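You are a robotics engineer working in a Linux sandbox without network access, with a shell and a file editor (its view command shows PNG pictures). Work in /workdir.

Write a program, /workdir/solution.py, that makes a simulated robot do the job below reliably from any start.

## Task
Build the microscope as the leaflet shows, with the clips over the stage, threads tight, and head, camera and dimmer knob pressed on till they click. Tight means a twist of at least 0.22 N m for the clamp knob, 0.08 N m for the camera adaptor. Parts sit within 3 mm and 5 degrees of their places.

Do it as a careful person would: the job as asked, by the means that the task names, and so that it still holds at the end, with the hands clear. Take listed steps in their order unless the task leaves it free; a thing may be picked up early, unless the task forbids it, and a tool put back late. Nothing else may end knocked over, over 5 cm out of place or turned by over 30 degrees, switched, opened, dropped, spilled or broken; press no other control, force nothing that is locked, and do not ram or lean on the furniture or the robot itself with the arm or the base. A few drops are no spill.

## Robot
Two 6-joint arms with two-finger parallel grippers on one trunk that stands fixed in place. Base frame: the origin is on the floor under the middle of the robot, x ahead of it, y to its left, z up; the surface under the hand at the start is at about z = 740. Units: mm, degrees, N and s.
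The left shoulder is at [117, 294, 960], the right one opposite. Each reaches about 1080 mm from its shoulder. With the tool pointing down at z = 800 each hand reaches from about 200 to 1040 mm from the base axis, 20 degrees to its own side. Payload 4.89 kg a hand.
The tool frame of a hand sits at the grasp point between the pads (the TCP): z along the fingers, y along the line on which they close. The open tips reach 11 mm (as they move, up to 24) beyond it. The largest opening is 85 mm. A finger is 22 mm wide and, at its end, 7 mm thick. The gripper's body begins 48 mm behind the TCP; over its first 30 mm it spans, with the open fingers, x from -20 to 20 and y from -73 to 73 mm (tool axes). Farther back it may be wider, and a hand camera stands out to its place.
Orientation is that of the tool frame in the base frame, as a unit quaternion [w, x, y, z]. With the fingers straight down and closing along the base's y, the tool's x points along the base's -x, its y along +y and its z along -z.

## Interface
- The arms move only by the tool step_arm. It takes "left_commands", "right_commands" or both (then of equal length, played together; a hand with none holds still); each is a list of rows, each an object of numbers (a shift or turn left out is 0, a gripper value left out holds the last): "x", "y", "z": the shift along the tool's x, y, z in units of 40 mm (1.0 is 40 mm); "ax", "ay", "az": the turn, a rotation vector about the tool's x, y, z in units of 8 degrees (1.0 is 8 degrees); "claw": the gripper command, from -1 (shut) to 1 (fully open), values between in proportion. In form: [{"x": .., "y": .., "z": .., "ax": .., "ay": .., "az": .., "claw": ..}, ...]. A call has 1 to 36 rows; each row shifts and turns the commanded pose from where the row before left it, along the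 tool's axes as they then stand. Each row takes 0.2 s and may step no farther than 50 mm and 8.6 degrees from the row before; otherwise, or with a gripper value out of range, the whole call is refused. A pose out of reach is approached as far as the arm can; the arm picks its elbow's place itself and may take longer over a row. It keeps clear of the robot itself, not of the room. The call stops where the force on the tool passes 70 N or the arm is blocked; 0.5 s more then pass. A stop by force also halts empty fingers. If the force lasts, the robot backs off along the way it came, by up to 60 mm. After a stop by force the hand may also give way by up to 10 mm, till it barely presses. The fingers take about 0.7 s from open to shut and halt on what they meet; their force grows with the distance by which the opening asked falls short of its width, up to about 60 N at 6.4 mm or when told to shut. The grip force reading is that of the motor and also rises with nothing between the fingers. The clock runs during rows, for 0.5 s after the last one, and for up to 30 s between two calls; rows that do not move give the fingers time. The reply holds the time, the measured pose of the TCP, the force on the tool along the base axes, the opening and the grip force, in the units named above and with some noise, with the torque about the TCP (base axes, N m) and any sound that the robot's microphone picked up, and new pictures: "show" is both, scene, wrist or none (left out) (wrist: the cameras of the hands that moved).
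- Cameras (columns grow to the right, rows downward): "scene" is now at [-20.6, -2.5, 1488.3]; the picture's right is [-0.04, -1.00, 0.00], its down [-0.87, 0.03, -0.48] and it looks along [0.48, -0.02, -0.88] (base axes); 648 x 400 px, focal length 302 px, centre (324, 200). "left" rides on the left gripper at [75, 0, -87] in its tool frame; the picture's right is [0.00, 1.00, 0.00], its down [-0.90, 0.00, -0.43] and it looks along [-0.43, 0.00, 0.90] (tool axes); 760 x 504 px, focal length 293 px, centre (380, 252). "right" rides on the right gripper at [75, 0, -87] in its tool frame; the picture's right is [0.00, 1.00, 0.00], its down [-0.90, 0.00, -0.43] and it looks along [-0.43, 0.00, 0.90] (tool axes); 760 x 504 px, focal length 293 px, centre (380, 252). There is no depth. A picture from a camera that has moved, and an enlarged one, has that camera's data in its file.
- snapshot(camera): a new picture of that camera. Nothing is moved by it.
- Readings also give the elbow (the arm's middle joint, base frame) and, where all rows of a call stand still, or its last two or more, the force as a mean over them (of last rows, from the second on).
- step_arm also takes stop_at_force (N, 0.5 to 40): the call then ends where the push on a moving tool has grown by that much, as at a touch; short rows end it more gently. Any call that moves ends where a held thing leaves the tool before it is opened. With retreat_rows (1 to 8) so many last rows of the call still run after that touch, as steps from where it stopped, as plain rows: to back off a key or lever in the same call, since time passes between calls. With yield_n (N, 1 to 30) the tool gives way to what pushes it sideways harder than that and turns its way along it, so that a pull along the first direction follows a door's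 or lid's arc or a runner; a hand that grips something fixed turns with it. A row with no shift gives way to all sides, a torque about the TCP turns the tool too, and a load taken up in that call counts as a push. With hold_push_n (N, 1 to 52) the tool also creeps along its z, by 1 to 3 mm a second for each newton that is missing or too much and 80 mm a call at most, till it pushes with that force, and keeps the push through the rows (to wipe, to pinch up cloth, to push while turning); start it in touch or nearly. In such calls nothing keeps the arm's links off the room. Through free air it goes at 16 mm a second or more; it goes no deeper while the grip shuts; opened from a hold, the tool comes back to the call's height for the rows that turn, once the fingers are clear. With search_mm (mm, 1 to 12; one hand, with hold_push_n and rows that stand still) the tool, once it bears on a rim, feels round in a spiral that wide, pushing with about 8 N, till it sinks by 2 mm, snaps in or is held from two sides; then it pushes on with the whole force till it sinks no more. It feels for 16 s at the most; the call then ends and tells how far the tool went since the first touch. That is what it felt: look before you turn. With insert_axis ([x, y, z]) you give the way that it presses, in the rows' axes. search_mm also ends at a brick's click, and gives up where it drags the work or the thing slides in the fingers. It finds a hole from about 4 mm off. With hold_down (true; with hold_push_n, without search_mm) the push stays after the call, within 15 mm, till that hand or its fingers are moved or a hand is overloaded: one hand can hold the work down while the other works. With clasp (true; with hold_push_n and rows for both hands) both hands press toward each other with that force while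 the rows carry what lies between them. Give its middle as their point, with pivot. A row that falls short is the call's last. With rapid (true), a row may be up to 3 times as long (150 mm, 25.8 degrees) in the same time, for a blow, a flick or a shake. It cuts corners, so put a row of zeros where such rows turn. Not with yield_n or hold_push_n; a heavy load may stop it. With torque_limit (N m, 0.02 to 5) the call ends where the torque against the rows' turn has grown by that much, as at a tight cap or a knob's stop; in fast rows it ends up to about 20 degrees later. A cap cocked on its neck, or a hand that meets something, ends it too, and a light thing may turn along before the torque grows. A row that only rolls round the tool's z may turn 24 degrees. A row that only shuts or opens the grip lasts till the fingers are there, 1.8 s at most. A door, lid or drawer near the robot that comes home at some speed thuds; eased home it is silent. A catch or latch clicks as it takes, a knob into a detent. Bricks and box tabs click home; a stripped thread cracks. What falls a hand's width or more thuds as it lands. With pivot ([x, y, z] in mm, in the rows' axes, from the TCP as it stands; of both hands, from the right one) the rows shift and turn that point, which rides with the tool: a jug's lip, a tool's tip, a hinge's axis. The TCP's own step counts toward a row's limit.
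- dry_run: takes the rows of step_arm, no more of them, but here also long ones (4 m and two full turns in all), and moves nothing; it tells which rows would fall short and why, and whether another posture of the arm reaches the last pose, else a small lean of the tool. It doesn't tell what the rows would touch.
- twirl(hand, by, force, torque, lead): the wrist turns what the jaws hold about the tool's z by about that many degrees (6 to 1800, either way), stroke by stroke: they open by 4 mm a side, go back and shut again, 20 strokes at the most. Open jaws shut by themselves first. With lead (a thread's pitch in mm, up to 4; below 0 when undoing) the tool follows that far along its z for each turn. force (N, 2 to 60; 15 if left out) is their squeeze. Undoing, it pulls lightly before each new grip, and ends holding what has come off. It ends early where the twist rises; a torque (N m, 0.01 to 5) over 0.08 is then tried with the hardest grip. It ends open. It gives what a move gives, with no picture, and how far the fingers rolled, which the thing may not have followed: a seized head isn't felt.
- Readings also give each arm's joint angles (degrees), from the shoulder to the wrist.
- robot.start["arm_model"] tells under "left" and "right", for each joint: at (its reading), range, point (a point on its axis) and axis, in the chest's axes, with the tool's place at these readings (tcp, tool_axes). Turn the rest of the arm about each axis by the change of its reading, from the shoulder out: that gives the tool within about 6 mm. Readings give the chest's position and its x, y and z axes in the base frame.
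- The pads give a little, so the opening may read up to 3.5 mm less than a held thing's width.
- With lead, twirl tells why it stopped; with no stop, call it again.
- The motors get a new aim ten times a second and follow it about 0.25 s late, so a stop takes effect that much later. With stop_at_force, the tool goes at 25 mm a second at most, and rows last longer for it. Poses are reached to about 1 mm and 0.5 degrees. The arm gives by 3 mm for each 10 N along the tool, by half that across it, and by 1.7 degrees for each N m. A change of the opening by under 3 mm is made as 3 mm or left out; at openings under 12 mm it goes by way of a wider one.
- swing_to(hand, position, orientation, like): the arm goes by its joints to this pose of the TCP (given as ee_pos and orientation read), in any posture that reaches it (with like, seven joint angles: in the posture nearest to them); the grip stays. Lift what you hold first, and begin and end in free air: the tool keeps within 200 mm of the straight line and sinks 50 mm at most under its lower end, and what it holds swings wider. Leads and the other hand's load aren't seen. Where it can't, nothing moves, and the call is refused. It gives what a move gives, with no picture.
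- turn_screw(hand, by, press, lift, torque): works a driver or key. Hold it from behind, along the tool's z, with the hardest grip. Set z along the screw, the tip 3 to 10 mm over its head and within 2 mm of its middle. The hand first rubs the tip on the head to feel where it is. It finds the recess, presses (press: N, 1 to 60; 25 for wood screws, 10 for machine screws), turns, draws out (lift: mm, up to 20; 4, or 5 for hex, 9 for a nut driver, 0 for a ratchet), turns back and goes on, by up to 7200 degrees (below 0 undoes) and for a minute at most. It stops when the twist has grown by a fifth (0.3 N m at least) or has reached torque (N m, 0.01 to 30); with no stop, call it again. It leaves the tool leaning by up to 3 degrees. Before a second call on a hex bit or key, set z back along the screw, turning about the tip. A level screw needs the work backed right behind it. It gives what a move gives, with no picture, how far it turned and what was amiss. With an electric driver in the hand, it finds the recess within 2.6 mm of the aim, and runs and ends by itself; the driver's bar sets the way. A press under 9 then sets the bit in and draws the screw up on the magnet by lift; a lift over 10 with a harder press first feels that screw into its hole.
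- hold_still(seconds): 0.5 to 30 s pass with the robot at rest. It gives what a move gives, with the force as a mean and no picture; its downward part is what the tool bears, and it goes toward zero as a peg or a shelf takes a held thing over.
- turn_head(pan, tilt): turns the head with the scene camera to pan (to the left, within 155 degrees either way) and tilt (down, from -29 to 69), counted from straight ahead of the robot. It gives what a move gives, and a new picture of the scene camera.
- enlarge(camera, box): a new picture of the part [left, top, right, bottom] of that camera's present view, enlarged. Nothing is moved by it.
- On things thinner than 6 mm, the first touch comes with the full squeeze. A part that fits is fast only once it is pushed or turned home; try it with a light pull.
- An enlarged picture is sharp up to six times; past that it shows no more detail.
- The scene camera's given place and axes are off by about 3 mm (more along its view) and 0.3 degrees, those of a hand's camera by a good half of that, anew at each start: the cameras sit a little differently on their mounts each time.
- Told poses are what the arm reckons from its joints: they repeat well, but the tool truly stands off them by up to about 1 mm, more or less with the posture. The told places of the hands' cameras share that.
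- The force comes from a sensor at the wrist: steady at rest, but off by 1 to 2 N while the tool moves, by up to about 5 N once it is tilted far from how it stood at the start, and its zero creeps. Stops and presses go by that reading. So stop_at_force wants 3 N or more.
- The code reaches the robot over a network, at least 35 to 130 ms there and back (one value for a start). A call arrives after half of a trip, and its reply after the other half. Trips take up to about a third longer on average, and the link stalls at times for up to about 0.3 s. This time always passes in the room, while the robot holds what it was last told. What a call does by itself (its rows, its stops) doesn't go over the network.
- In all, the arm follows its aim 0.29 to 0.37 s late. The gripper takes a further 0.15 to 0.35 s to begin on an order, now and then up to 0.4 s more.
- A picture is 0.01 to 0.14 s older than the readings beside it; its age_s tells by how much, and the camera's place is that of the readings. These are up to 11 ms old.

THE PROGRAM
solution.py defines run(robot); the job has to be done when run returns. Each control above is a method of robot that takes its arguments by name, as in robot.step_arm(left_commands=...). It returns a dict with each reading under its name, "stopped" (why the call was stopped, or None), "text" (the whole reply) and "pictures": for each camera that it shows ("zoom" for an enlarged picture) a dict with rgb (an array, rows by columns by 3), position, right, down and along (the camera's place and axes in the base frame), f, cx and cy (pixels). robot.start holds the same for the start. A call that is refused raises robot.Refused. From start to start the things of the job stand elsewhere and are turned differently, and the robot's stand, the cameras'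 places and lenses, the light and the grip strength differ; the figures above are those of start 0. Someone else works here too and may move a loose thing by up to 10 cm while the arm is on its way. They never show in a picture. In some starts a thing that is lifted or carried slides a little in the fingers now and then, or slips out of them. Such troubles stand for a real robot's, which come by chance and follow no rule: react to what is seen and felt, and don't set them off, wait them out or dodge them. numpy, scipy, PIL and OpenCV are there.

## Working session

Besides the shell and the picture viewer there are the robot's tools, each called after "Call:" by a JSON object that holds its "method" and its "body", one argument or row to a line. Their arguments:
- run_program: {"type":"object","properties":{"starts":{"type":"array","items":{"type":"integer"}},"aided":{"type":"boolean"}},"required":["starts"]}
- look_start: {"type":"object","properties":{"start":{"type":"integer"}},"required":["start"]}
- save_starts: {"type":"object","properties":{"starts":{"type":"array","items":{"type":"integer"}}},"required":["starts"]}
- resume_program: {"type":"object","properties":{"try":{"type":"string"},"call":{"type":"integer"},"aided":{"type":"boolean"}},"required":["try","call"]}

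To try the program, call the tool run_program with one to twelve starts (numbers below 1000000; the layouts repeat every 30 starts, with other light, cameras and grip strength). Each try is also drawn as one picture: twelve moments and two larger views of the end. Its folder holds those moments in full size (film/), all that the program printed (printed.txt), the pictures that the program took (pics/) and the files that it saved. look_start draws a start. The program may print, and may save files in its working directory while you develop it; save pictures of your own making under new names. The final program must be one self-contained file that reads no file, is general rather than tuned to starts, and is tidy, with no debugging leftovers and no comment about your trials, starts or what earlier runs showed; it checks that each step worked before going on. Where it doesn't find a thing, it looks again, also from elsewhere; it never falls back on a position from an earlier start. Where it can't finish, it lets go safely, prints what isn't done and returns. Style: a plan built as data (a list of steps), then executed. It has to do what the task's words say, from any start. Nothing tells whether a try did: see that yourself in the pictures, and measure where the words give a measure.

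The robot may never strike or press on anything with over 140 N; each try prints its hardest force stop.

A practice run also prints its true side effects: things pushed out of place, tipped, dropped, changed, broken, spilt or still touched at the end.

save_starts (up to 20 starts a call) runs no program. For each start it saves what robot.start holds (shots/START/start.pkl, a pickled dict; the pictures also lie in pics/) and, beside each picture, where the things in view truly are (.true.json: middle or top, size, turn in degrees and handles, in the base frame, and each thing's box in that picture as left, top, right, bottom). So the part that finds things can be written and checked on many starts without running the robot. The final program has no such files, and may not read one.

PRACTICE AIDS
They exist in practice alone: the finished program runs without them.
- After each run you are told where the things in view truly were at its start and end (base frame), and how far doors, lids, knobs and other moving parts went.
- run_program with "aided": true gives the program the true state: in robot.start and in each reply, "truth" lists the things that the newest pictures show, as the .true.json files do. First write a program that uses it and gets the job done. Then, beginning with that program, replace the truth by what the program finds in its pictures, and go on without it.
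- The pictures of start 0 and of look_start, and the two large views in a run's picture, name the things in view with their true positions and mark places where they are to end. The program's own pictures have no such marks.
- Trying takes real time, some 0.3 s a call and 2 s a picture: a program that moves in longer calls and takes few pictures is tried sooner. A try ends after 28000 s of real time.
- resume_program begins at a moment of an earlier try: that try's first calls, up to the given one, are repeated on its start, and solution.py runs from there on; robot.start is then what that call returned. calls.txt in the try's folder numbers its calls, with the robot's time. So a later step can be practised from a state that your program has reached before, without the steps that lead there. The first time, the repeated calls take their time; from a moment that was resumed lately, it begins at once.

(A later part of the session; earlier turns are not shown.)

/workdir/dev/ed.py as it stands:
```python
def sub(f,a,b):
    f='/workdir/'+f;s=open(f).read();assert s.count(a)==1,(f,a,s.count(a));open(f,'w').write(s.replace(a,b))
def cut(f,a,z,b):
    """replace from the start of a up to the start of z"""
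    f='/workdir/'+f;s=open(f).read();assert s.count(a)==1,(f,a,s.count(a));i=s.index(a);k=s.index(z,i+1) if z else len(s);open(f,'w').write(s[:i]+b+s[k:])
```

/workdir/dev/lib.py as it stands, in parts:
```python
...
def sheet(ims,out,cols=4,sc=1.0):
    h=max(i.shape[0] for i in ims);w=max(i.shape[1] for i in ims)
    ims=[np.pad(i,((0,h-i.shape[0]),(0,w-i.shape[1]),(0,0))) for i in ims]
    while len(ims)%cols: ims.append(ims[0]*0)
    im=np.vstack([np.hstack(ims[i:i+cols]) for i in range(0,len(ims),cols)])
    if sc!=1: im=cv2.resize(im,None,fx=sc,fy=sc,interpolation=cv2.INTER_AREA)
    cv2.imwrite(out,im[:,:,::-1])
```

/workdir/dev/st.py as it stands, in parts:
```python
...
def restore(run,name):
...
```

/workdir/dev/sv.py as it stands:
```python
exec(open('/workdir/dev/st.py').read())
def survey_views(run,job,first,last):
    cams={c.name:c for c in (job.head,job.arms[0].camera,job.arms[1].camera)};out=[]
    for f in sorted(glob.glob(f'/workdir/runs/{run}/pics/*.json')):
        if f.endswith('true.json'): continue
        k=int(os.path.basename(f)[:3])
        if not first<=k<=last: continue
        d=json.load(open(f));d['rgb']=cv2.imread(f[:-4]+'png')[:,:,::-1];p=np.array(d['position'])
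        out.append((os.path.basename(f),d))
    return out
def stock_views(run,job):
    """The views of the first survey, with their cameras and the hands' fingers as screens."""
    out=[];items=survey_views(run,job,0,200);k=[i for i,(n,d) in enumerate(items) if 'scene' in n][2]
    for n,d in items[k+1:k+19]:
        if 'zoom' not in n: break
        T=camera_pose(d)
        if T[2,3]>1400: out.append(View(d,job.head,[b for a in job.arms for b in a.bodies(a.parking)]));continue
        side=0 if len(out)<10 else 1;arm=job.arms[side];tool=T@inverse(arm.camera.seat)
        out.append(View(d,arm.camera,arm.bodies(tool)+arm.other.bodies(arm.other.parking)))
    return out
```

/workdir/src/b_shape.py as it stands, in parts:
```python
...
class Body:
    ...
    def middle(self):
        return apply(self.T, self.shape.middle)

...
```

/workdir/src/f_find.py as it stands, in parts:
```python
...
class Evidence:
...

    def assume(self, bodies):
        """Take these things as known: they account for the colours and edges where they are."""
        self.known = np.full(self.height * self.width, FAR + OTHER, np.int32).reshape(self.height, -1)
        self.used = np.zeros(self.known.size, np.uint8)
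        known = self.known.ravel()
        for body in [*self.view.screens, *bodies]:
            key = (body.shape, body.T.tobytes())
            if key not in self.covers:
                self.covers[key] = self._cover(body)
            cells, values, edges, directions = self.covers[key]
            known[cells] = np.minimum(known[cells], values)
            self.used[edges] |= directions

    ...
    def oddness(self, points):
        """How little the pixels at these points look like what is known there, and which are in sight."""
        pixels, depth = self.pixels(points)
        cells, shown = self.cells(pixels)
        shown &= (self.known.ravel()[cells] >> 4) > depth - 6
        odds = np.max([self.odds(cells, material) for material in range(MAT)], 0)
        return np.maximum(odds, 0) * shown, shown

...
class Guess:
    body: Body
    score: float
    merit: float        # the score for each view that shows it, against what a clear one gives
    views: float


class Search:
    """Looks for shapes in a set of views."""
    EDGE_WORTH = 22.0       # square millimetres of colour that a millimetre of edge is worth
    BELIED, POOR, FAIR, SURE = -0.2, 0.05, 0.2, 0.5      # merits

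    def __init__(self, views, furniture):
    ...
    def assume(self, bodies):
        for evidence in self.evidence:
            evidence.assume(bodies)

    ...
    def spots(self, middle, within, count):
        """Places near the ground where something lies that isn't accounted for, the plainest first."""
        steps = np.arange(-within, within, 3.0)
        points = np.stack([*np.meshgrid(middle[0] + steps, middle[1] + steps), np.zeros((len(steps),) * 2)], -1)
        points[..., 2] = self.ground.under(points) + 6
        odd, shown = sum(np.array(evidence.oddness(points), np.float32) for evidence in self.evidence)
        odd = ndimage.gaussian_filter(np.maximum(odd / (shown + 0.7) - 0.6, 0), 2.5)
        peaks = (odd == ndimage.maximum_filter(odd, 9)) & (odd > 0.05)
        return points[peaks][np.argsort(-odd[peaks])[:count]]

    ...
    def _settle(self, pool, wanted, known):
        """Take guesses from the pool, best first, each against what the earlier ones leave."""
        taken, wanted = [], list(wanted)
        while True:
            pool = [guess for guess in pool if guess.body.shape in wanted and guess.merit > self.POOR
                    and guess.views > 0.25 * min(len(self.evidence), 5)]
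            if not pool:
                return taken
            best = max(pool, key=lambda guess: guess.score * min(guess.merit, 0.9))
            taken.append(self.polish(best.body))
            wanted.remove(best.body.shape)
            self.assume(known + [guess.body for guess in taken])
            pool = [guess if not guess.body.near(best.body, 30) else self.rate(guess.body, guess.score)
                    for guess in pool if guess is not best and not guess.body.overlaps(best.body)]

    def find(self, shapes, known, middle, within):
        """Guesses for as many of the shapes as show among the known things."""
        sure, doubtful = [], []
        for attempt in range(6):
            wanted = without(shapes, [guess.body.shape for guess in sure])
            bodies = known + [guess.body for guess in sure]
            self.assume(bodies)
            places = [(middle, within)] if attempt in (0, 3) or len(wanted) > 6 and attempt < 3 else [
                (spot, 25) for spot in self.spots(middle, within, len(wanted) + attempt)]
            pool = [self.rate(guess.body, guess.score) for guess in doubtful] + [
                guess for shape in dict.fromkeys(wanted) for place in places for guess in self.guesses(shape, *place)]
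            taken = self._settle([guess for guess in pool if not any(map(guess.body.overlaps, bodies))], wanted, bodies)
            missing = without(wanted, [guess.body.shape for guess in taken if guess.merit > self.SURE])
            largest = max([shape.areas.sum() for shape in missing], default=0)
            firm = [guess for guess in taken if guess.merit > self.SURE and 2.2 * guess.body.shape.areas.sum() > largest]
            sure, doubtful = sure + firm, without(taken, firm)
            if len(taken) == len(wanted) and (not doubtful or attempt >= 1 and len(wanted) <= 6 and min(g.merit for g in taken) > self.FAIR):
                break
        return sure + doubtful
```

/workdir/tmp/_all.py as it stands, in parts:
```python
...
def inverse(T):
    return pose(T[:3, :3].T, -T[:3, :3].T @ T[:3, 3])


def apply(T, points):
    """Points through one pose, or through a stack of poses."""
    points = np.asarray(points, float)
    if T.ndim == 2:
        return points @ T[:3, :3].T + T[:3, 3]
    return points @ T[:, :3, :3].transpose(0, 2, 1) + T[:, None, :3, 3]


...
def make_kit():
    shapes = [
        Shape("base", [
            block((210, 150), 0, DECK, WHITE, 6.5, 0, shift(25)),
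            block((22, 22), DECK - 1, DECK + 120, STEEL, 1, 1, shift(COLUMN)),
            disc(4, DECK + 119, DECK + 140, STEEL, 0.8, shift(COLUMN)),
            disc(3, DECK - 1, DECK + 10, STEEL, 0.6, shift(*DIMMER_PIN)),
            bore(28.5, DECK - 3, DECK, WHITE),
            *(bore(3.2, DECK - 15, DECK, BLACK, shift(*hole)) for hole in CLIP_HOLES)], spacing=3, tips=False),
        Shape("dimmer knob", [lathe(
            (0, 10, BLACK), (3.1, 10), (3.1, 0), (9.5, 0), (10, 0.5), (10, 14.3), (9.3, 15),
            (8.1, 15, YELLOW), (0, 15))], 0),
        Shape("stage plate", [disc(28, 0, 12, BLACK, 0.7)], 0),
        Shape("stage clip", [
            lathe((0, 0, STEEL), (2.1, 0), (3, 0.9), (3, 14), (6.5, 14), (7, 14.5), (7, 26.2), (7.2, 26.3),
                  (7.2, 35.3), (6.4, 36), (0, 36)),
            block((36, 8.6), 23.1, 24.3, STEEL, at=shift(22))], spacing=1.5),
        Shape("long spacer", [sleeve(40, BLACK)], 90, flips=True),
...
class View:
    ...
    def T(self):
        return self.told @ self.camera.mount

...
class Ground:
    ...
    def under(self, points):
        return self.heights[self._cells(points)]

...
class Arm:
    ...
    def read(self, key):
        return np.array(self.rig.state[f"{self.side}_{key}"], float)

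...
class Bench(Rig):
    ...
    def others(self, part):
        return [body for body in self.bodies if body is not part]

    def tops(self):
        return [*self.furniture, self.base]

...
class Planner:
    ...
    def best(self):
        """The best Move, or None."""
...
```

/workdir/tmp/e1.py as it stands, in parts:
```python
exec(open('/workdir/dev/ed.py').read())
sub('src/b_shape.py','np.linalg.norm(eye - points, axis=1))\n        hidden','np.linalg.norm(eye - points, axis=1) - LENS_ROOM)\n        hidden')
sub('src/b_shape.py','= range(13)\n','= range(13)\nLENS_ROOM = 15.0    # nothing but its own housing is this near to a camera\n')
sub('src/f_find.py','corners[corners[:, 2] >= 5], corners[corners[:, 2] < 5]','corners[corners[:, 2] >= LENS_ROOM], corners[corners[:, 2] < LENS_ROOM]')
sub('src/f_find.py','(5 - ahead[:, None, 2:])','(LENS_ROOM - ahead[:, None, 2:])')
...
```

View /workdir/tmp/a.png

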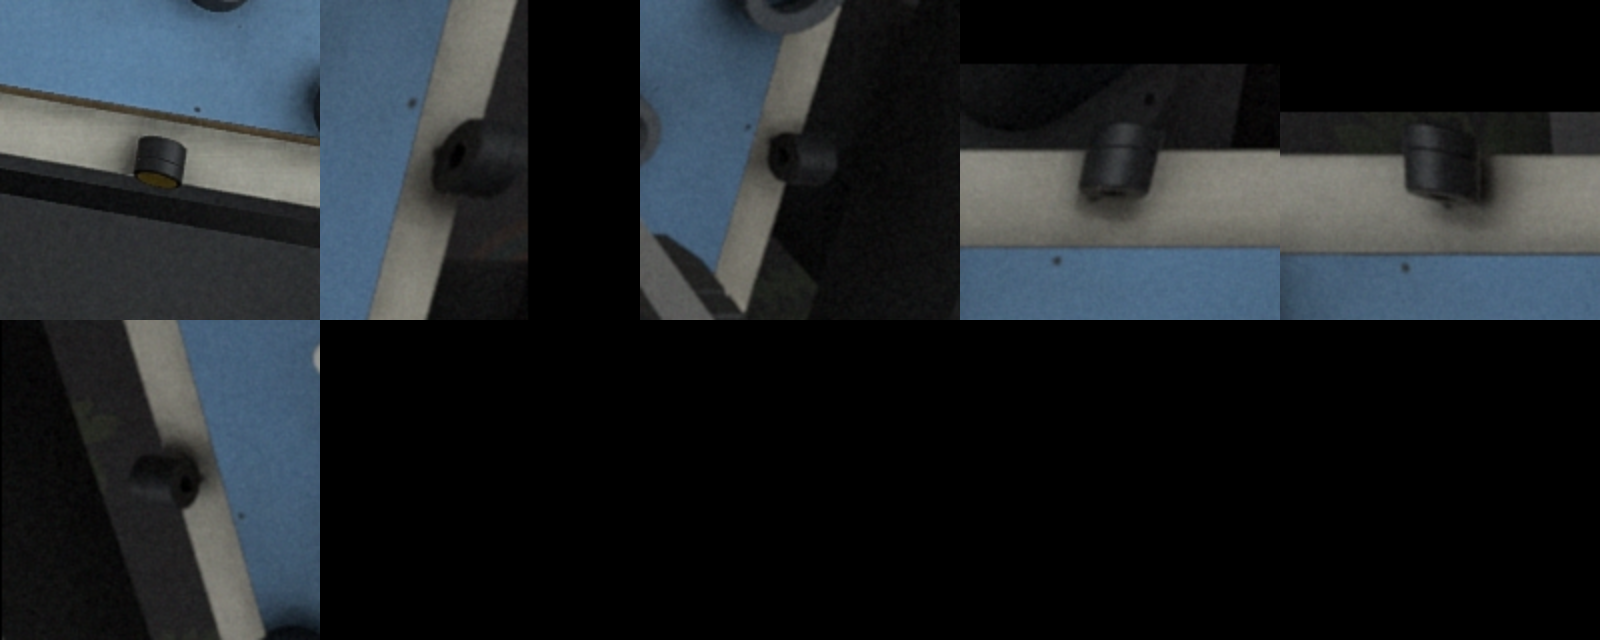

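```bash
cd /workdir && cat src/b_shape.py
```

```text
# ---------------------------------------------------------------------------
# Shapes: profiles swept round a point (turned parts) or a rectangle (boxes)
# ---------------------------------------------------------------------------

MATERIALS = ("black", "grey", "glass", "white", "steel", "red", "blue", "brass",
             "yellow", "orange", "mat", "table", "other")
BLACK, GREY, GLASS, WHITE, STEEL, RED, BLUE, BRASS, YELLOW, ORANGE, MAT, TABLE, OTHER = range(13)
LENS_ROOM = 15.0    # nothing but its own housing is this near to a camera


class Solid:
    """A profile swept round a core rectangle, or cut out of its shape's other solids.

    The profile is a closed list of (offset from the core, height[, material from here on])
    that runs outward along the bottom, up the outside and inward along the top.
    """

    def __init__(self, profile, core=(0, 0), at=None, cut=False):
        self.outline = np.array([p[:2] for p in profile], float)
        self.materials = list(itertools.accumulate(
            profile[1:], lambda last, p: p[2] if len(p) > 2 else last, initial=profile[0][2]))
        self.core = np.array(core, float)
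        self.at = np.eye(4) if at is None else at
        self.back = inverse(self.at).astype(np.float32)
        self.cut = cut
        self.hub = -self.core.min()
        self._tabulate()

    def _tabulate(self):
        outline = self.outline.copy()
        outline[outline[:, 0] <= self.hub, 0] -= 50
        self.low = (self.outline.min(0) - (0, 6) - (6 * (self.outline[:, 0].min() > self.hub), 0))
        span = self.outline.max(0) + 6 - self.low
        self.step = max(0.06, math.sqrt(span.prod() / 250e3))
        inside = np.zeros(np.ceil(span / self.step).astype(int)[::-1], np.uint8)
        corners = np.round(((outline - self.low) / self.step - 0.5) * 16).astype(np.int32)
        cv2.fillPoly(inside, [corners], 1, shift=4)
        outward, inward = (cv2.distanceTransform(m, cv2.DIST_L2, cv2.DIST_MASK_PRECISE)
                           for m in (1 - inside, inside))
        self.table = ((outward - np.maximum(inward - 1, 0)) * self.step).astype(np.float32)

    def distance(self, points):
        p = points @ self.back[:3, :3].T + self.back[:3, 3]
        a = np.abs(p[..., 0]) - np.float32(self.core[0])
        b = np.abs(p[..., 1]) - np.float32(self.core[1])
        d = np.sqrt(np.maximum(a, 0) ** 2 + np.maximum(b, 0) ** 2) + np.minimum(np.maximum(a, b), 0)
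        u = (d - float(self.low[0])) / self.step
        v = (p[..., 2] - float(self.low[1])) / self.step
        rows, columns = self.table.shape
        i, j = np.clip(u, 0, columns - 0.5), np.clip(v, 0, rows - 0.5)
        beyond = np.sqrt((u - i) ** 2 + (v - j) ** 2) * self.step
        return self.table[j.astype(np.int32), i.astype(np.int32)] + beyond

    def _stations(self, spacing):
        """Round the outline: a place on the core (-1..1 each way) and the outward direction."""
        stations = []
        corners = [(1, 1), (-1, 1), (-1, -1), (1, -1)]
        arc = 6 if self.core.any() else 12
        for k, corner in enumerate(corners):
            stations += [(*corner, 90 * (k + i / arc)) for i in range(arc)]
            count = math.ceil(2 * self.core[k % 2] / spacing)
            ahead = np.subtract(corners[(k + 1) % 4], corner)
            stations += [(*(corner + ahead * i / count), 90 * (k + 1)) for i in range(count)]
        return np.array(stations + [(1, 1, 360)], float)

    def mesh(self, spacing):
        """Faces (middle, normal, area, material) and edges (middle, way, normals, crease)."""
        ends = np.roll(self.outline, -1, 0)
        way = unit(ends - self.outline)
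        stations = self._stations(spacing)
        phi = np.radians(stations[:, 2])
        out = np.column_stack([np.cos(phi), np.sin(phi)])
        between_stations = unit(out[:-1] + out[1:])
        flip = -1 if self.cut else 1

        def ring(d, z):
            flat = stations[:, :2] * (self.core + min(d, 0)) + max(d, 0) * out
            return np.column_stack([flat, np.full(len(flat), z)])

        def normals(k):
            rise = np.full(len(between_stations), -way[k, 0])
            return flip * np.column_stack([between_stations * way[k, 1], rise])

        faces, edges = [], []
        for k, (start, end) in enumerate(zip(self.outline, ends)):
            if max(start[0], end[0]) <= self.hub:
                continue
            count = math.ceil(np.linalg.norm(end - start) / spacing - 1e-6)
            rings = [ring(*(start + (end - start) * i / count)) for i in range(count + 1)]
            normal, ones = normals(k), np.ones(len(out) - 1)
            crease = start[0] > self.hub and (way[k] @ way[k - 1] < 0.88 or self.materials[k] != self.materials[k - 1])
            edges.append(((rings[0][1:] + rings[0][:-1]) / 2, np.diff(rings[0], axis=0),
                          normals(k - 1), normal, ones * crease))
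            sharp = (stations[:-1, 2] % 90 == 45) & (max(start[0], end[0]) < 0.3)
            for lower, upper in zip(rings, rings[1:]):
                middle, along = (lower + upper) / 2, (upper - lower)[:-1]
                area = np.linalg.norm(np.cross(np.diff(middle, axis=0), along), axis=1)
                faces.append(((middle[1:] + middle[:-1]) / 2, normal, area, ones * self.materials[k]))
                if abs(way[k, 1]) > 0.1:
                    edges.append((middle[:-1], along, np.roll(normal, 1, 0), normal, sharp))
        faces, edges = ([np.concatenate(column) for column in zip(*rows)] for rows in (faces, edges))
        R = self.at[:3, :3].T
        return ([apply(self.at, faces[0]), faces[1] @ R, faces[2], faces[3].astype(int)],
                [apply(self.at, edges[0]), edges[1] @ R, edges[2] @ R, edges[3] @ R, edges[4] > 0])


def lathe(*profile, at=None, cut=False):
    return Solid(profile, at=at, cut=cut)


def disc(radius, bottom, top, material, chamfer=0.0, at=None):
    c = max(chamfer, 0.01)
    return lathe((0, bottom, material), (radius - c, bottom), (radius, bottom + c), (radius, top - c),
                 (radius - c, top), (0, top), at=at)


def bore(radius, bottom, top, material, at=None, chamfer=0.01, floor=None):
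    """A blind hole from above; the rim is at top."""
    return lathe((0, bottom, material if floor is None else floor), (radius, bottom, material),
                 (radius, top - chamfer), (radius + chamfer, top), (radius + chamfer, top + 3, OTHER),
                 (0, top + 3), at=at, cut=True)


def block(size, bottom, top, material, corner=0.0, fillet=0.0, at=None, hole=None, floor=None,
          chamfer=0.8):
    """A box with rounded corners and edges, and a square hole through it or down to a floor."""
    core = np.array(size) / 2 - corner
    arc = np.radians([0, 11, 33.5, 56.5, 79, 90]) if fillet else np.zeros(1)
    profile = [(corner - fillet * (1 - math.sin(a)), bottom + fillet * (1 - math.cos(a))) for a in arc]
    profile += [(d, top + bottom - z) for d, z in reversed(profile)]
    hub = -core.min()
    if hole is None:
        profile = [(hub, bottom), *profile, (hub, top)]
    else:
        d = hole / 2 + hub
        profile += [(d + chamfer, top), (d, top - chamfer)]
        if floor is None:
            profile += [(d, bottom + chamfer), (d + chamfer, bottom)]
        else:
            profile = [(hub, bottom), *profile, (d, floor), (hub, floor)]
    return Solid([(*profile[0], material), *profile[1:]], core, at)


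def thin_out(points, spacing):
    """Indices of about one point in each cell of this size."""
    return np.unique(np.round(points / spacing), axis=0, return_index=True)[1]


class Shape:
    """Solids that make one rigid thing, with samples of its surface and its edges.

    symmetry is the turn about z that leaves it as it was: 0 for a round thing.
    tips tells whether it may be found lying or leaning, flips whether it is the same upside down.
    """

    def __init__(self, name, solids, symmetry=360, spacing=2.0, tips=True, flips=False):
        self.name, self.symmetry, self.spacing, self.tips, self.flips = name, symmetry, spacing, tips, flips
        self.solids = sorted(solids, key=lambda solid: solid.cut)
        meshes = [solid.mesh(spacing) for solid in self.solids]
        self.hulls = [(solid, edges[0][ConvexHull(edges[0], qhull_options="QJ").vertices])
                      for solid, (_, edges) in zip(self.solids, meshes) if not solid.cut]
        faces, edges = ([np.concatenate(column) for column in zip(*rows)] for rows in zip(*meshes))
        keep = self._exposed(faces[0], faces[1]) & (faces[2] > 1e-3)
        self.points, self.normals, self.areas, self.materials = (a[keep] for a in faces)
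        keep = self._exposed(edges[0], unit(edges[2] + edges[3])) & (np.abs(edges[1]).sum(1) > 0.05)
        self.edges, self.ways, self.before, self.after, self.creases = (a[keep] for a in edges)
        self.low, self.high = self.edges.min(0), self.edges.max(0)
        self.middle = (self.low + self.high) / 2
        self.radius = float(np.linalg.norm(self.edges - self.middle, axis=1).max())
        self.corners = self.edges[ConvexHull(self.edges).vertices]
        skin = np.concatenate([self.edges[self.creases], self.edges, self.points])
        self.skin = skin[thin_out(skin, max(4.0, 1.3 * spacing))]
        feet = np.concatenate([self.corners, self.edges[self.creases]])
        self.feet = feet[thin_out(feet, 2 + self.radius / 6)].astype(np.float32)

    def _exposed(self, points, normals):
        depth = 0.1 + 2 * max(solid.step for solid in self.solids)
        return (np.abs(self.distance(points)) < depth) & (self.distance(points + 3 * depth * normals) > 0)

    def distance(self, points):
        """Signed distance from the surface, in the shape's own frame."""
        points = np.asarray(points, np.float32)
        d = self.solids[0].distance(points)
        for solid in self.solids[1:]:
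            d = np.maximum(d, -solid.distance(points)) if solid.cut else np.minimum(d, solid.distance(points))
        return d

    @cached_property
    def balance(self):
        """Its centre of mass."""
        points = np.random.default_rng(0).uniform(self.low, self.high, (30000, 3))
        return points[self.distance(points) < 0].mean(0) * ((1, 0, 1) if self.symmetry == 360 else (0, 0, 1))

    @cached_property
    def rests(self):
        """Turns in which the shape comes to lie when it is dropped on a level surface."""
        rng, corners = np.random.default_rng(0), (self.corners - self.balance).astype(np.float32)
        downs = unit(rng.normal(size=(100, 3)))
        for wobble in np.geomspace(0.25, 0.004, 30):
            tries = unit(downs[:, None] + wobble * rng.normal(size=(100, 8, 3)) * (np.arange(8) > 0)[:, None])
            downs = tries[np.arange(100), (tries.astype(np.float32) @ corners.T).max(2).argmin(1)]
        return np.array([align(down, -Z) for down in downs])

    @property
    def stands(self):
        """Whether it can be stood upright on a level surface."""
        sole = self.corners[self.corners[:, 2] < self.low[2] + 0.3, :2] - self.balance[:2]
        return bool(ConvexHull(sole).equations[:, 2].max() < -4)

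    def rests_near(self, T):
        """The few different rests that are the least tilted from T, each turned as T is."""
        rests = np.concatenate([np.eye(4)[None][:self.stands], self.rests])
        ups = rests[:, 2, :3]
        if self.symmetry == 0:
            ups = np.outer(np.hypot(ups[:, 0], ups[:, 1]), bearing(heading(T[2, :3]))) + ups * Z
        chosen = []
        for up in ups[np.argsort(-ups @ T[2, :3])]:
            if ((ups @ up > 0.995).sum() >= 5 or up[2] == 1) and all(angle(up, other) > 40 for other in chosen):
                chosen.append(up)
        return [align(T[:3, :3] @ up, Z) @ pose(T[:3, :3]) for up in chosen[:3]]

    def copies(self, T, step=15):
        """The poses that can't be told from T."""
        return np.array([T @ turn(Z, spin) for spin in range(0, 360, self.symmetry or step)])

    def apart(self, A, B):
        """Distance and angle between two of its poses."""
        distance = float(np.linalg.norm(apply(A, self.middle) - apply(B, self.middle)))
        if self.symmetry == 0:
            return distance, angle(A[:3, 2], B[:3, 2])
        return distance, min(gap(A, copy)[1] for copy in self.copies(B))

    def hides(self, points, eye):
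        """Which points the shape hides from the eye; both are given in its own frame."""
        toward = unit(eye - points)
        along = np.einsum("ij,ij->i", self.middle - points, toward)
        half = self.radius ** 2 - ((self.middle - points) ** 2).sum(1) + along ** 2
        half = np.sqrt(np.maximum(half, 0))
        at = np.maximum(along - half, 0.2)
        end = np.minimum(along + half, np.linalg.norm(eye - points, axis=1) - LENS_ROOM)
        hidden = np.zeros(len(points), bool)
        live = np.flatnonzero(at < end)
        while len(live):
            steps = at[live, None] + np.arange(6) * (0.25 + 0.06 * np.minimum(at[live, None], 20))
            d = self.distance(points[live, None] + steps[..., None] * toward[live, None])
            hidden[live] = d.min(1) < -0.02
            at[live] = steps[:, -1] + np.maximum(d[:, -1], 0.4)
            live = live[~hidden[live] & (at[live] < end[live])]
        return hidden

    def outline(self, eye, most, rng, wanted=True):
        """Indices of up to most of the wanted edge samples that show from the eye, evenly spread."""
        toward = unit(eye - self.edges)
        facing = (self.before * toward).sum(1) * (self.after * toward).sum(1)
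        length = np.linalg.norm(np.cross(self.ways, toward), axis=1) * (self.creases | (facing < 0)) * wanted
        if not length.any():
            return np.zeros(0, int)
        chosen = np.unique(spread(length, 4 * most, rng))
        lifted = self.edges[chosen] + 0.15 * unit(self.before[chosen] + self.after[chosen])
        chosen = chosen[~self.hides(lifted, eye)]
        return chosen[spread(np.ones(len(chosen)), most, rng)] if len(chosen) > most else chosen


def spread(weights, count, rng):
    """count indices, each as often as its weight asks."""
    total = np.cumsum(weights)
    return np.searchsorted(total, (np.arange(count) + rng.uniform(0.1, 0.9, count)) * total[-1] / count)


@dataclass(eq=False)
class Body:
    """A shape at a pose."""
    shape: Shape
    T: np.ndarray

    @property
    def middle(self):
        return apply(self.T, self.shape.middle)

    @property
    def skin(self):
        return apply(self.T, self.shape.skin)

    @property
    def bounds(self):
        corners = apply(self.T, self.shape.corners)
        return corners.min(0), corners.max(0)

    def distance(self, points):
        return self.shape.distance(apply(inverse(self.T), points))

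    def hides(self, points, eye):
        back = inverse(self.T)
        return self.shape.hides(apply(back, points), apply(back, eye))

    def near(self, other, margin=0.0):
        return np.linalg.norm(self.middle - other.middle) < self.shape.radius + other.shape.radius + margin

    def overlaps(self, other):
        """Whether the two take the same room."""
        if max(self.shape.spacing, other.shape.spacing) > 3 or not self.near(other):
            return False
        small, large = sorted((self, other), key=lambda body: body.shape.radius)
        return (large.distance(small.skin) < 0.5).mean() > 0.35


def clearance(points, radii, bodies, far=30.0):
    """For each set of balls (sets x balls x 3), its distance from the bodies, up to far."""
    least = np.full(len(points), far)
    radii = np.broadcast_to(radii, points.shape[1])
    reach = far + radii.max()
    low, high = points.min(1) - reach, points.max(1) + reach
    for body in bodies:
        lowest, highest = body.bounds
        sets = np.flatnonzero(((low < highest) & (high > lowest)).all(1))
        if len(sets):
            off = np.abs(points[sets] - (lowest + highest) / 2) - (highest - lowest) / 2
            i, j = np.nonzero(np.maximum(np.maximum(off[..., 0], off[..., 1]), off[..., 2]) - radii
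                              < least[sets, None])
            np.minimum.at(least, sets[i], body.distance(points[sets[i], j]) - radii[j])
    return least


def clearance_at(poses, points, radii, bodies, far):
    """The clearance of one set of balls at each of many poses."""
    batches = np.array_split(poses.astype(np.float32), 1 + len(poses) * len(points) // 150_000)
    return np.concatenate([clearance(apply(batch, points), radii, bodies, far) for batch in batches if len(batch)])
```

```bash
cd /workdir && cat > /tmp/e.py <<'E'
exec(open('/workdir/dev/ed.py').read())
f='src/b_shape.py'
sub(f,'''    @cached_property
    def balance(self):''','''    @cached_property
    def walls(self):
        """For each solid, the planes of its hull."""
        return [ConvexHull(hull, qhull_options="QJ").equations for _, hull in self.hulls]

    @cached_property
    def balance(self):''')
sub(f,'''    def overlaps(self, other):''','''    def encloses(self, points):
        """Which points lie in a part or in one of its holes; furniture encloses nothing."""
        local = apply(inverse(self.T), points)
        inside = np.any([(local @ walls[:, :3].T + walls[:, 3]).max(-1) < 0 for walls in self.shape.walls], 0)
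        return inside & (self.shape.tips and self.shape.spacing <= 3)

    def overlaps(self, other):''')
f='src/f_find.py'
sub(f,'''    views: float


class Search''','''    views: float

    def clashes(self, body):
        """Whether it takes the body's room, or may be no more than one of the body's dark holes."""
        return self.body.overlaps(body) or self.merit < Search.SURE and body.encloses(self.body.middle)


class Search''')
sub(f,'''    def assume(self, bodies):
        for evidence in self.evidence:''','''    def assume(self, bodies):
        self.known = bodies
        for evidence in self.evidence:''')
sub(f,'''        return points[peaks][np.argsort(-odd[peaks])[:count]]''','''        in_holes = np.any([body.encloses(points[peaks]) for body in self.known], 0)
        return points[peaks][np.argsort(-odd[peaks] * np.where(in_holes, 0.1, 1))[:count]]''')
sub(f,'if guess is not best and not guess.body.overlaps(best.body)]','if guess is not best and not guess.clashes(best.body)]')
sub(f,'if not any(map(guess.body.overlaps, bodies))]','if not any(map(guess.clashes, bodies))]')
E
python /tmp/e.py; cat > dev/t2.py <<'E'
exec(open('/workdir/dev/sv.py').read())
job=restore('016_start10','s00');views=stock_views('016_start10',job)
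s=Search(views,job.tops());part=[b for b in job.loose if b.shape.name=='dimmer knob'][0]
s.assume(job.others(part));print(s.spots(job.middle,450,12).round())
for e in s.evidence:
    o,sh=e.oddness(np.array([[200.,-117,746],[203,-117,750],[200,-117,756]]))
    if sh.any(): print(o,sh)
for i in range(3):
    t=time.time();print([(round(g.score),round(g.merit,2),g.body.middle.round()) for g in s.find([part.shape],job.others(part),job.middle,450)],time.time()-t)
E
OMP_NUM_THREADS=1 python dev/t2.py
```

```text
[[ 349.  -23.  756.]
 [ 517.  -53.  756.]
 [ 346.  154.  756.]
 [ 364.  229.  756.]
 [ 463. -302.  746.]
 [ 226.  361.  756.]
 [ 379.  154.  756.]
 [ 226.  340.  756.]
 [ 430.  154.  756.]
 [ 769. -113.  756.]
 [ 763. -236.  756.]
 [ 484.  154.  756.]]
[3. 3. 3.] [ True  True  True]
[3. 3. 0.] [ True  True  True]
[2.6 0.2 0. ] [ True  True  True]
[3. 3. 3.] [ True  True  True]
[3. 3. 3.] [ True  True  True]
[3. 3. 0.] [ True  True  True]
[(869, 0.18, array([485., -42., 761.]))] 7.974883317947388
[(707, 0.16, array([487., -42., 760.]))] 7.604339361190796
[(773, 0.12, array([364., 219., 752.]))] 7.385374546051025
```

```bash
cd /workdir && cat > dev/t2.py <<'E'
exec(open('/workdir/dev/sv.py').read())
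job=restore('016_start10','s00');views=stock_views('016_start10',job)
s=Search(views,job.tops());part=[b for b in job.loose if b.shape.name=='dimmer knob'][0]
s.assume(job.others(part));middle=job.middle;within=450
steps = np.arange(-within, within, 3.0)
points = np.stack([*np.meshgrid(middle[0] + steps, middle[1] + steps), np.zeros((len(steps),) * 2)], -1)
points[..., 2] = s.ground.under(points) + 6
odd, shown = sum(np.array(evidence.oddness(points), np.float32) for evidence in s.evidence)
raw=odd/(shown+.7);f=ndimage.gaussian_filter(np.maximum(raw-.6,0),2.5)
i=np.unravel_index(np.argmin(np.linalg.norm(points[...,:2]-(200,-117),axis=2)),f.shape);print(raw[i],f[i],shown[i],f.max())
ims=[cv2.resize(cv2.applyColorMap((np.clip(a/m,0,1)*255).astype('u1').T[::-1,::-1].copy(),cv2.COLORMAP_JET),(600,600),interpolation=cv2.INTER_NEAREST)[:,:,::-1] for a,m in ((raw,3),(f,1.5),(shown,18))]
sheet(ims,'tmp/a.png',3)
E
OMP_NUM_THREADS=1 python dev/t2.py
```

```text
1.7910448 0.364478 6.0 0.87073356
```

View /workdir/tmp/a.png

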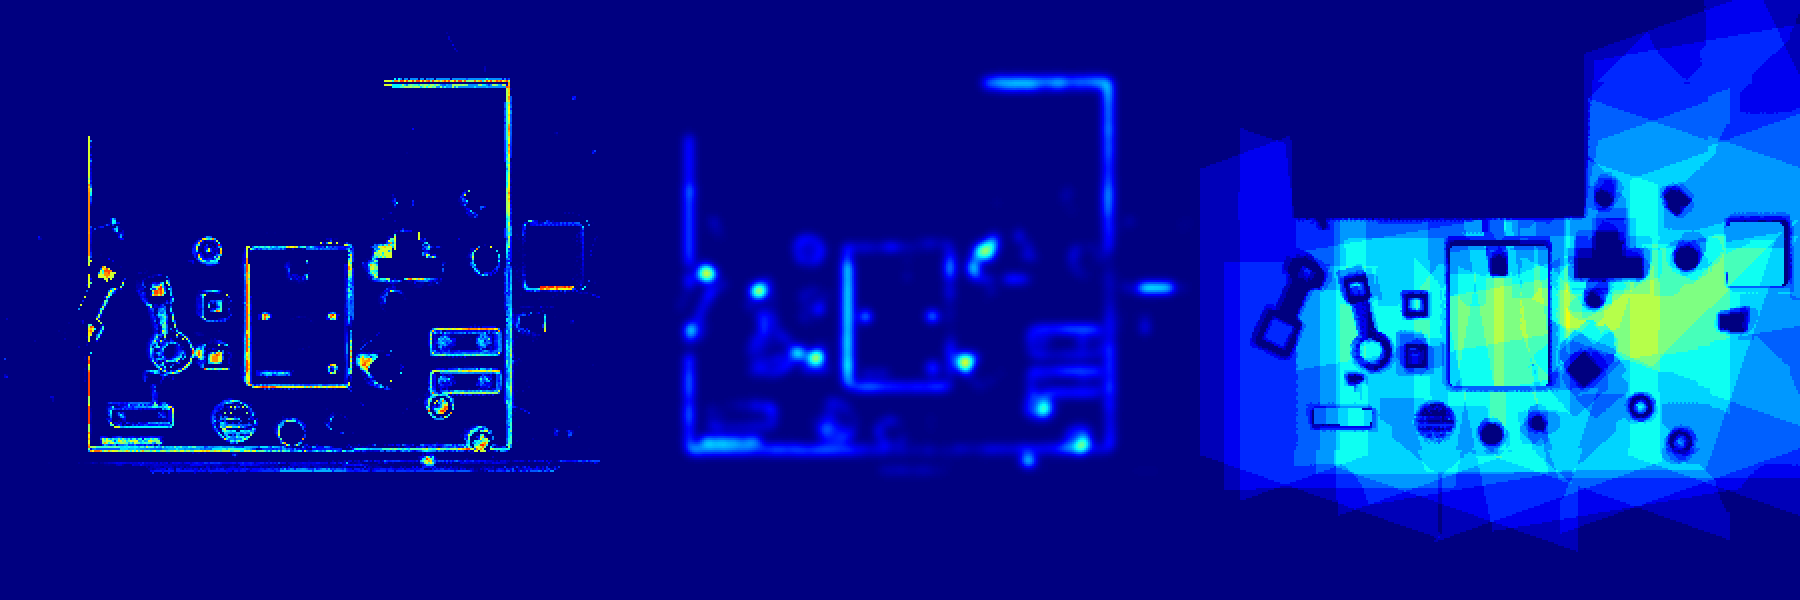

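```bash
cd /workdir && cat > /tmp/e.py <<'E'
exec(open('/workdir/dev/ed.py').read())
f='src/f_find.py'
sub(f,'''        odd = ndimage.gaussian_filter(np.maximum(odd / (shown + 0.7) - 0.6, 0), 2.5)
        peaks = (odd == ndimage.maximum_filter(odd, 9)) & (odd > 0.05)
''','''        odd = np.maximum(odd / (shown + 1.5) - 0.5, 0)
        odd = ndimage.gaussian_filter(0.2 * odd + ndimage.grey_opening(odd, 3), 2.0)      # thin lines count little
        peaks = (odd == ndimage.maximum_filter(odd, 9)) & (odd > 0.02)
''')
E
python /tmp/e.py; cat > dev/t2.py <<'E'
exec(open('/workdir/dev/sv.py').read())
job=restore('016_start10','s00');views=stock_views('016_start10',job)
s=Search(views,job.tops());part=[b for b in job.loose if b.shape.name=='dimmer knob'][0]
s.assume(job.others(part));print(s.spots(job.middle,450,6).round())
for i in range(2):
    t=time.time();print([(round(g.score),round(g.merit,2),g.body.middle.round()) for g in s.find([part.shape],job.others(part),job.middle,450)],time.time()-t)
# rank of each small part's place among the spots when that part is unknown
for run in sys.argv[1:]:
    job=restore(run,'s00');s=Search(stock_views(run,job),job.tops());out=[]
    for p in job.loose:
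        if p.shape.radius>26: continue
        s.assume(job.others(p));sp=s.spots(job.middle,450,30);d=np.linalg.norm((sp-p.middle)[:,:2],axis=1)
        out.append((p.shape.name[-7:],int(np.argmax(d<25)) if (d<25).any() else None))
    print(run,len(s.evidence),out)
E
OMP_NUM_THREADS=1 python dev/t2.py 016_start10 016_start7 016_start8 016_start12 015_start6 015_start5
```

```text
[[ 349.  -23.  756.]
 [ 517.  -53.  756.]
 [ 364.  226.  756.]
 [ 202. -119.  746.]
 [ 226.  337.  756.]
 [ 490.  -35.  756.]]
[(3395, 0.21, array([ 200., -118.,  749.]))] 5.894235372543335
[(3716, 0.24, array([ 200., -118.,  749.]))] 1.8550684452056885
016_start10 18 [('camera', 0), ('mp knob', 0), (' spacer', 0), (' washer', 0), ('eye cup', 0), ('ye tube', 0), ('yepiece', 0), ('eye cup', 0), ('yepiece', 0), ('adaptor', 0), ('ye tube', 0), ('er knob', None)]
016_start7 7 [('mp knob', 0), ('camera', 0), ('ye tube', None), ('ye tube', 10), (' washer', 1), ('eye cup', 0), ('eye cup', 0), ('er knob', 0), (' spacer', 0), ('adaptor', 1), ('yepiece', None), ('yepiece', 21)]
016_start8 18 [('camera', 0), ('yepiece', 0), (' spacer', 0), (' washer', 0), ('yepiece', 0), ('ye tube', 0), ('eye cup', 0), ('ye tube', 0), ('mp knob', 0), ('adaptor', 0), ('er knob', 0), ('eye cup', 0)]
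016_start12 18 [('camera', 0), ('mp knob', 0), (' spacer', 0), ('yepiece', 0), (' washer', 0), ('eye cup', 0), ('adaptor', 0), ('ye tube', 0), ('ye tube', 0), ('yepiece', 0), ('er knob', 0), ('eye cup', 0)]
015_start6 18 [('camera', 0), ('mp knob', 0), (' spacer', 0), (' washer', 0), ('yepiece', 0), ('ye tube', 0), ('yepiece', 0), ('ye tube', 0), ('adaptor', 0), ('eye cup', 0), ('eye cup', 0), ('er knob', 0)]
015_start5 18 [('camera', 0), ('mp knob', 0), (' washer', 0), ('ye tube', 0), ('yepiece', 0), (' spacer', 0), ('ye tube', 0), ('adaptor', 0), ('eye cup', 0), ('eye cup', 0), ('er knob', 0), ('yepiece', 1)]
```

```bash
cd /workdir && awk '/^== 0 /{exit} {print}' runs/016_start7/log.txt | cut -c1-300; grep -c . runs/016_start7/calls.txt; grep -n turn_head runs/016_start7/calls.txt | head -8; sed -n 66,108p runs/016_start7/calls.txt | awk '{printf "%s:%s ", $2,substr($4,1,4)}'; echo; for k in 7 12; do awk "/^== $k /,/^== $((k+1)) /" runs/016_start9/log.txt | cut -c1-200 | sed -E 's/  +/ /g' | grep -v "track\|line up"; done;  for k in 7 10 12; do awk "/^== $k /,/^== $((k+1)) /" runs/016_start7/log.txt | cut -c1-200 | sed -E 's/  +/ /g' | grep -v "track\|line up"; done
```

```text
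 stock 20 of 20 t 187 [('short spacer', 313, 131, 756, 24), ('camera adaptor', 646, -290, 762, 89), ('eyepiece', 388, -385, 751, 89), ('stage clip', 437, 205, 750, 72), ('stage clip', 420, 242, 757, 94)] ['scrap tray', 'head rack', 'tube rack', 'clip rack', 'eyepiece rack']
826
5:5 9.0 s turn_head
22:22 43.6 s turn_head
39:39 78.3 s turn_head
67:67 137.8 s turn_head
136.6:step 137.8:turn 138.0:enla 138.1:enla 138.2:enla 138.4:enla 141.8:step 141.9:enla 144.1:step 144.3:enla 147.7:step 147.8:enla 149.8:step 150.0:enla 153.4:step 153.5:enla 155.7:step 155.8:enla 159.2:step 162.6:step 162.8:enla 165.0:step 165.1:enla 168.5:step 168.6:enla 170.6:step 170.8:enla 174.2:step 174.3:enla 176.5:step 176.6:enla 178.7:step 178.8:enla 183.4:step 183.6:enla 186.9:step 222.6:step 222.8:enla 226.4:step 226.6:enla 235.4:step 235.5:enla 236.8:step 
== 7 focus arm call 300 t 657 real 1063
 671s inspect True [531.7 224.8 768.4] 0.30 ERR [1. 0. 0.3] tilt 0 0 yaw -0.00 [35]
 671s move left w 28 open 42.00 cost 4.42 slants [0. 0.] tip [52. 0. 3.] cam 180 to [444. -74. 855.] 0
 683s hover 0.61 [-0.08 -0.2 0.05] 0.29 ERR [ 0.9 -0.2 -0. ] tilt 0 0 yaw 0.00 [36]
 688s grip 28.00 28 36.0 [-2.8 0.4 4. ]
 # 314 step_arm | heard: thud / stopped in row 13 (left hand): the held thing left the tool; the commanded pose is now the measured one
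 693s TROUBLE the focus arm slipped out of the left hand
 702s inspect True [537.7 179.7 768.1] 0.20 ERR [ 0.4 -0.9 0. ] tilt 0 0 yaw 0.10 [37]
 702s move left w 28 open 42.00 cost 4.40 slants [0. 0.] tip [52. 0. 3.] cam 0 to [444. -74. 855.] 0
 707s hover 0.53 [-0.02 0.14 -0.06] 0.36 ERR [ 0.4 -0.9 0.3] tilt 0 0 yaw 0.00 [38]
 712s grip 28.00 28 36.6 [-1.9 0. 4.6]
 # 327 step_arm | heard: thud / stopped in row 12 (left hand): the held thing left the tool; the commanded pose is now the measured one
 717s TROUBLE the focus arm slipped out of the left hand
 726s inspect True [537.8 145.1 768.3] 0.00 ERR [-0.2 -2.2 0.3] tilt 0 0 yaw 0.30 [39]
 726s move right w 28 open 42.00 cost 4.82 slants [0. 0.] tip [52. 0. 3.] cam 180 to [444. -74. 855.] 0
 740s hover 0.52 [-0.86 0.95 -0.38] 0.44 ERR [-1.2 -1.2 -0.7] tilt 0 0 yaw 0.50 [40]
 745s grip 28.00 28 36.1 [-0.6 -1. 2.4]
 756s load [0.38, 0.39, 0.38, 0.39, 0.39, 0.39, 0.38, 0.35, 0.18, 0.13, 0.14, 0.17] 503 [-3.03 0.24 0.71] [-0.07 -0.41 -0.11] ERR [-2. 0.9 0.6] tilt 0 0 yaw 0.40 PRIOR [ 1. 0.6 -0.3] [41]
 764s touch 17.90 36 [ 0.2 0.3 -1.1]
 768s down 1.26 [ 0.8 -0.6 0.7]
 771s check [0.39, 0.4, 0.16, 0.18, 0.21, 0.17, 0.15, 0.15] 560 [0.11 0.5 1.33] [-0.4 -0.81 -0.14] lean 0.42 1.06 ERR [-2. 0.6 0.9] tilt 1 1 yaw -0.20 [42]
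== 8 column washer call 354 t 771 real 1232
== 12 camera adaptor call 465 t 1162 real 2233
 1175s inspect True [ 657.9 -292.1 763.5] 90.90 [60]
 1175s move right w 28 open 42.00 cost 3.46 slants [1. 0.] tip [ 3. 0.2 16. ] cam 93 to [ 768. -313. 763.] 90
 1183s hover 0.44 [ 0.16 -0.19 -0.19] 0.32 [61]
 1188s grip 27.30 28 27.4 [0.9 0.3 0.1]
 1208s inspect True [ 768. -329.1 763.5] 90.40 [62]
 1208s move right w 28 open 42.00 cost 13.47 slants [45. 45.] tip [-2.9 -0.8 11. ] cam 106 to [ 319. -240. 749.] 0
 1215s hover 0.36 [ 0.09 0.1 -0.38] 0.08 [63]
 1220s grip 27.60 28 32.4 [-1. 0.2 1.1]
 # 492 step_arm | heard: thud / stopped in row 6 (right hand): the held thing left the tool; the commanded pose is now the measured one
 1224s TROUBLE the camera adaptor slipped out of the right hand
 1233s inspect True [ 764.2 -325.2 763.6] 90.50 [64]
 1233s move right w 28 open 42.00 cost 13.75 slants [45. 45.] tip [-2. -2.2 11. ] cam 168 to [ 319. -240. 749.] 0
 1240s hover 0.38 [ 0.12 0.21 -0.21] 0.28 [65]
 1245s grip 28.00 28 32.1 [-0.3 0.7 0.8]
 # 504 step_arm | stopped in row 4 (right hand): the held thing left the tool; the commanded pose is now the measured one
 1247s TROUBLE the camera adaptor slipped out of the right hand
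 1256s inspect True [ 763.8 -321.8 763.5] 90.30 [66]
 1256s move right w 28 open 42.00 cost 16.67 slants [45. 45.] tip [-3.3 -3. 11. ] cam -18 to [ 769. -330. 749.] 0
 1262s hover 0.38 [-0.1 0.23 -0.04] 0.20 [67]
 1268s grip 27.60 28 32.3 [-0.2 0.6 1.4]
 1290s inspect True [ 766.7 -329.5 766.7] 0.20 [68]
 1290s move right w 28 open 42.00 cost 3.29 slants [0. 0.] tip [0. 0. 7.] cam 113 to [466. -74. 937.] 0
 1295s hover 0.44 [ 0.24 -0.11 -0.13] 0.14 [69]
 1300s grip 27.60 28 31.8 [ 0.4 -0.2 -0.1]
 1310s load [0.55, 0.55, 0.55, 0.55, 0.55, 0.52, 0.55, 0.42, 0.12, 0.1, 0.09, 0.1] 518 [-1.02 -0.25 0.4 ] [ 0.18 -0.5 -0.1 ] [70]
 1316s touch 3.56 8.50 [0. 0.1 0.5]
 # 539 twirl right 1260 25 0.12 1.25 | fingers rolled: 960.0 / strokes: 6
 1384s twirl 3.18 [-0.02 0.02 -0.05]
 # 540 twirl right 1260 25 0.12 1.25 | fingers rolled: 102.0 / strokes: 3 / stopped: the twist at the wrist rose to the torque asked for
 1410s twirl 3.25 [-0.06 0.16 -0.02]
 1414s check [0.43, 0.44, 0.1] 607 [-0.45 0.19 0.21] [ 0.33 0.02 -0.11] lean 0.44 0.76 [71]
== 13 camera call 545 t 1414 real 2819
== 7 focus arm call 348 t 765 real 1206
 779s inspect True [550.8 264.5 768.1] 0.40 ERR [ 0.5 -1.2 0. ] tilt 0 0 yaw -0.20 [39]
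 779s move left w 28 open 42.00 cost 4.31 slants [0. 0.] tip [52. 0. 3.] cam -180 to [494. -26. 855.] 0
 786s hover 0.48 [ 0.11 0.61 -0.57] 0.27 ERR [ 0.6 -0.6 -0.8] tilt 0 0 yaw -0.10 [40]
 792s grip 27.90 28 52.6 [ 0.3 -0.1 0.7]
 # 360 step_arm | stopped in row 4 (left hand): the held thing left the tool; the commanded pose is now the measured one
 794s TROUBLE the focus arm slipped out of the left hand
 802s inspect True [550.6 265. 767.8] 0.50 ERR [ 0.4 -0.7 -0.2] tilt 1 0 yaw -0.30 [41]
 802s move left w 28 open 42.00 cost 4.36 slants [1. 0.] tip [52. 0. 3.] cam 0 to [494. -26. 855.] 0
 806s hover 0.45 [-0.44 -0. 0.08] 0.48 ERR [-0. -0.7 0.1] tilt 0 0 yaw -0.40 [42]
 812s grip 27.90 28 53.1 [-0.6 0. 0.8]
 826s load [0.43, 0.44, 0.44, 0.45, 0.44, 0.43, 0.44, 0.45, 0.22, 0.12, 0.14, 0.15] 496 [-0.77 -0.57 -1.11] [ 0.19 -0.13 -0.02] ERR [-1. -0.2 -0.8] tilt 0 0 yaw -0.10 PRIOR [-0.3 0.3 0.3] [43]
 833s touch 32.54 36 [-0.5 -0.9 0. ]
 836s down 0.51 [-0.5 -0.5 0.8]
 839s check [0.46, 0.47, 0.18, 0.16, 0.16, 0.14, 0.07, 0.1] 560 [ 0.18 -0.02 0.93] [ 0.2 -0.86 0.1 ] lean 0.47 0.74 ERR [ 0.3 -0.7 0. ] tilt 1 1 yaw 0.20 [44]
== 8 column washer call 387 t 839 real 1321
== 10 zoom body call 442 t 1116 real 2117
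 1128s inspect True [ 443.3 -170.3 786.4] 0.10 ERR [-1.7 0.7 -0.6] tilt 0 0 yaw 0.20 [53]
 1128s move right w 54 open 68.00 cost 2.91 slants [0. 0.] tip [ 0. 0. 52.5] cam 90 to [495. -26. 833.] 0
 1136s hover 0.44 [-0.01 0.37 0.41] 0.11 ERR [-1.8 1. -0.2] tilt 0 0 yaw 0.10 [54]
 1142s grip 53.90 54 53.6 [ 0.7 -1.5 0.5]
 1143s TROUBLE the zoom body slipped out of the right hand
 1151s inspect True [ 440. -169.9 786.6] 0.30 ERR [-1.1 1.1 -0.3] tilt 0 0 yaw 0.20 [55]
 1151s move right w 54 open 68.00 cost 2.92 slants [0. 0.] tip [ 0. 0. 52.5] cam -90 to [495. -26. 833.] 0
 1157s hover 0.49 [-0.23 -0.54 0.05] 0.12 ERR [-1.4 0.6 -0.3] tilt 0 0 yaw 0.20 [56]
 1163s grip 54.30 54 53.5 [ 1.1 -1.4 1.2]
 1172s load [0.39, 0.4, 0.4, 0.4, 0.41, 0.4, 0.41, 0.41, 0.14, 0.13, 0.12, 0.09] 576 [-1.39 -0.18 0.04] [1.13 0.35 0.13] ERR [-2.1 0.1 -0.4] tilt 1 1 yaw 0.20 PRIOR [-0.3 0.2 -0.5] [57]
 1179s touch 11.91 30 [-0.4 0.8 -0.5]
 1182s down 0.41 [-0.1 -1.5 0.5]
 1186s check [0.42, 0.41, 0.17, 0.15, 0.14, 0.1, 0.08, 0.09] 577 [ 0.03 0.17 -0.18] [-0.01 0.16 -0.37] lean 0.41 0.03 ERR [-0.9 0.6 -1.3] tilt 0 0 yaw -0.30 [58]
== 11 head call 480 t 1186 real 2259
== 12 camera adaptor call 513 t 1246 real 2378
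 1262s inspect True [ 645.7 -288.9 764. ] 91.20 [64]
 1262s move right w 28 open 42.00 cost 13.45 slants [46. 45.] tip [-0.2 -4.5 11. ] cam -152 to [ 780. -279. 749.] 0
 1269s hover 0.48 [ 0.07 -0.52 -0.41] 0.58 [65]
 1275s grip 27.50 28 52.7 [ 1.4 -4.8 0.2]
 1295s inspect True [ 777.8 -278.5 766.9] 0.30 [66]
 1295s move right w 28 open 42.00 cost 3.35 slants [0. 0.] tip [0. 0. 7.] cam -117 to [515. -25. 937.] 0
 1301s hover 0.48 [-0.18 -0.46 -0.32] 0.33 [67]
 1307s grip 27.50 28 52.4 [-0.6 -1.7 0.4]
 # 542 step_arm | heard: thud / stopped in row 10 (right hand): the held thing left the tool; the commanded pose is now the measured one
 1311s TROUBLE the camera adaptor slipped out of the right hand
 1322s inspect False [ 706.3 -174.7 760. ] 0.10 [68]
 1336s inspect False [ 706.3 -174.7 760. ] 0.10 [69]
 1357s inspect True [ 753. -259.8 763.8] 91.20 [70]
 1357s move right w 28 open 42.00 cost 13.66 slants [46. 45.] tip [-4.4 0.9 11. ] cam -41 to [ 675. -280. 749.] 0
 1366s hover 0.46 [ 0.02 0.01 -0.34] 0.46 [71]
 1371s grip 27.30 28 52.1 [ 0.6 -3.4 0.4]
 1391s inspect True [ 672.8 -278.8 766.5] 0.30 [72]
 1391s move right w 28 open 42.00 cost 3.39 slants [0. 0.] tip [0. 0. 7.] cam 19 to [515. -25. 937.] 0
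 1401s hover 0.58 [ 0.12 -0.02 -0.16] 0.31 [73]
 1407s grip 27.30 28 52.6 [-0.8 -2.7 0.3]
 1426s load [0.5, 0.5, 0.5, 0.33, 0.22, 0.32, 0.49, 0.49, 0.15, 0.13, 0.11, 0.13] 544 [-0.86 0.27 -0.5 ] [ 0.19 0.19 -0.08] [74]
 1432s touch 2.80 8.50 [-0.1 -3.2 0.7]
 # 596 twirl right 1260 25 0.12 1.25 | fingers rolled: 1051.0 / strokes: 8 / stopped: the twist at the wrist rose to the torque asked for
 1509s twirl 1.60 [ 0.31 -0.06 -0.02]
 1512s check [0.5, 0.51, 0.11] 609 [-0.45 0.14 -0.04] [ 0.12 -0.03 -0.06] lean 0.51 0.20 [75]
== 13 camera call 601 t 1512 real 2940
```

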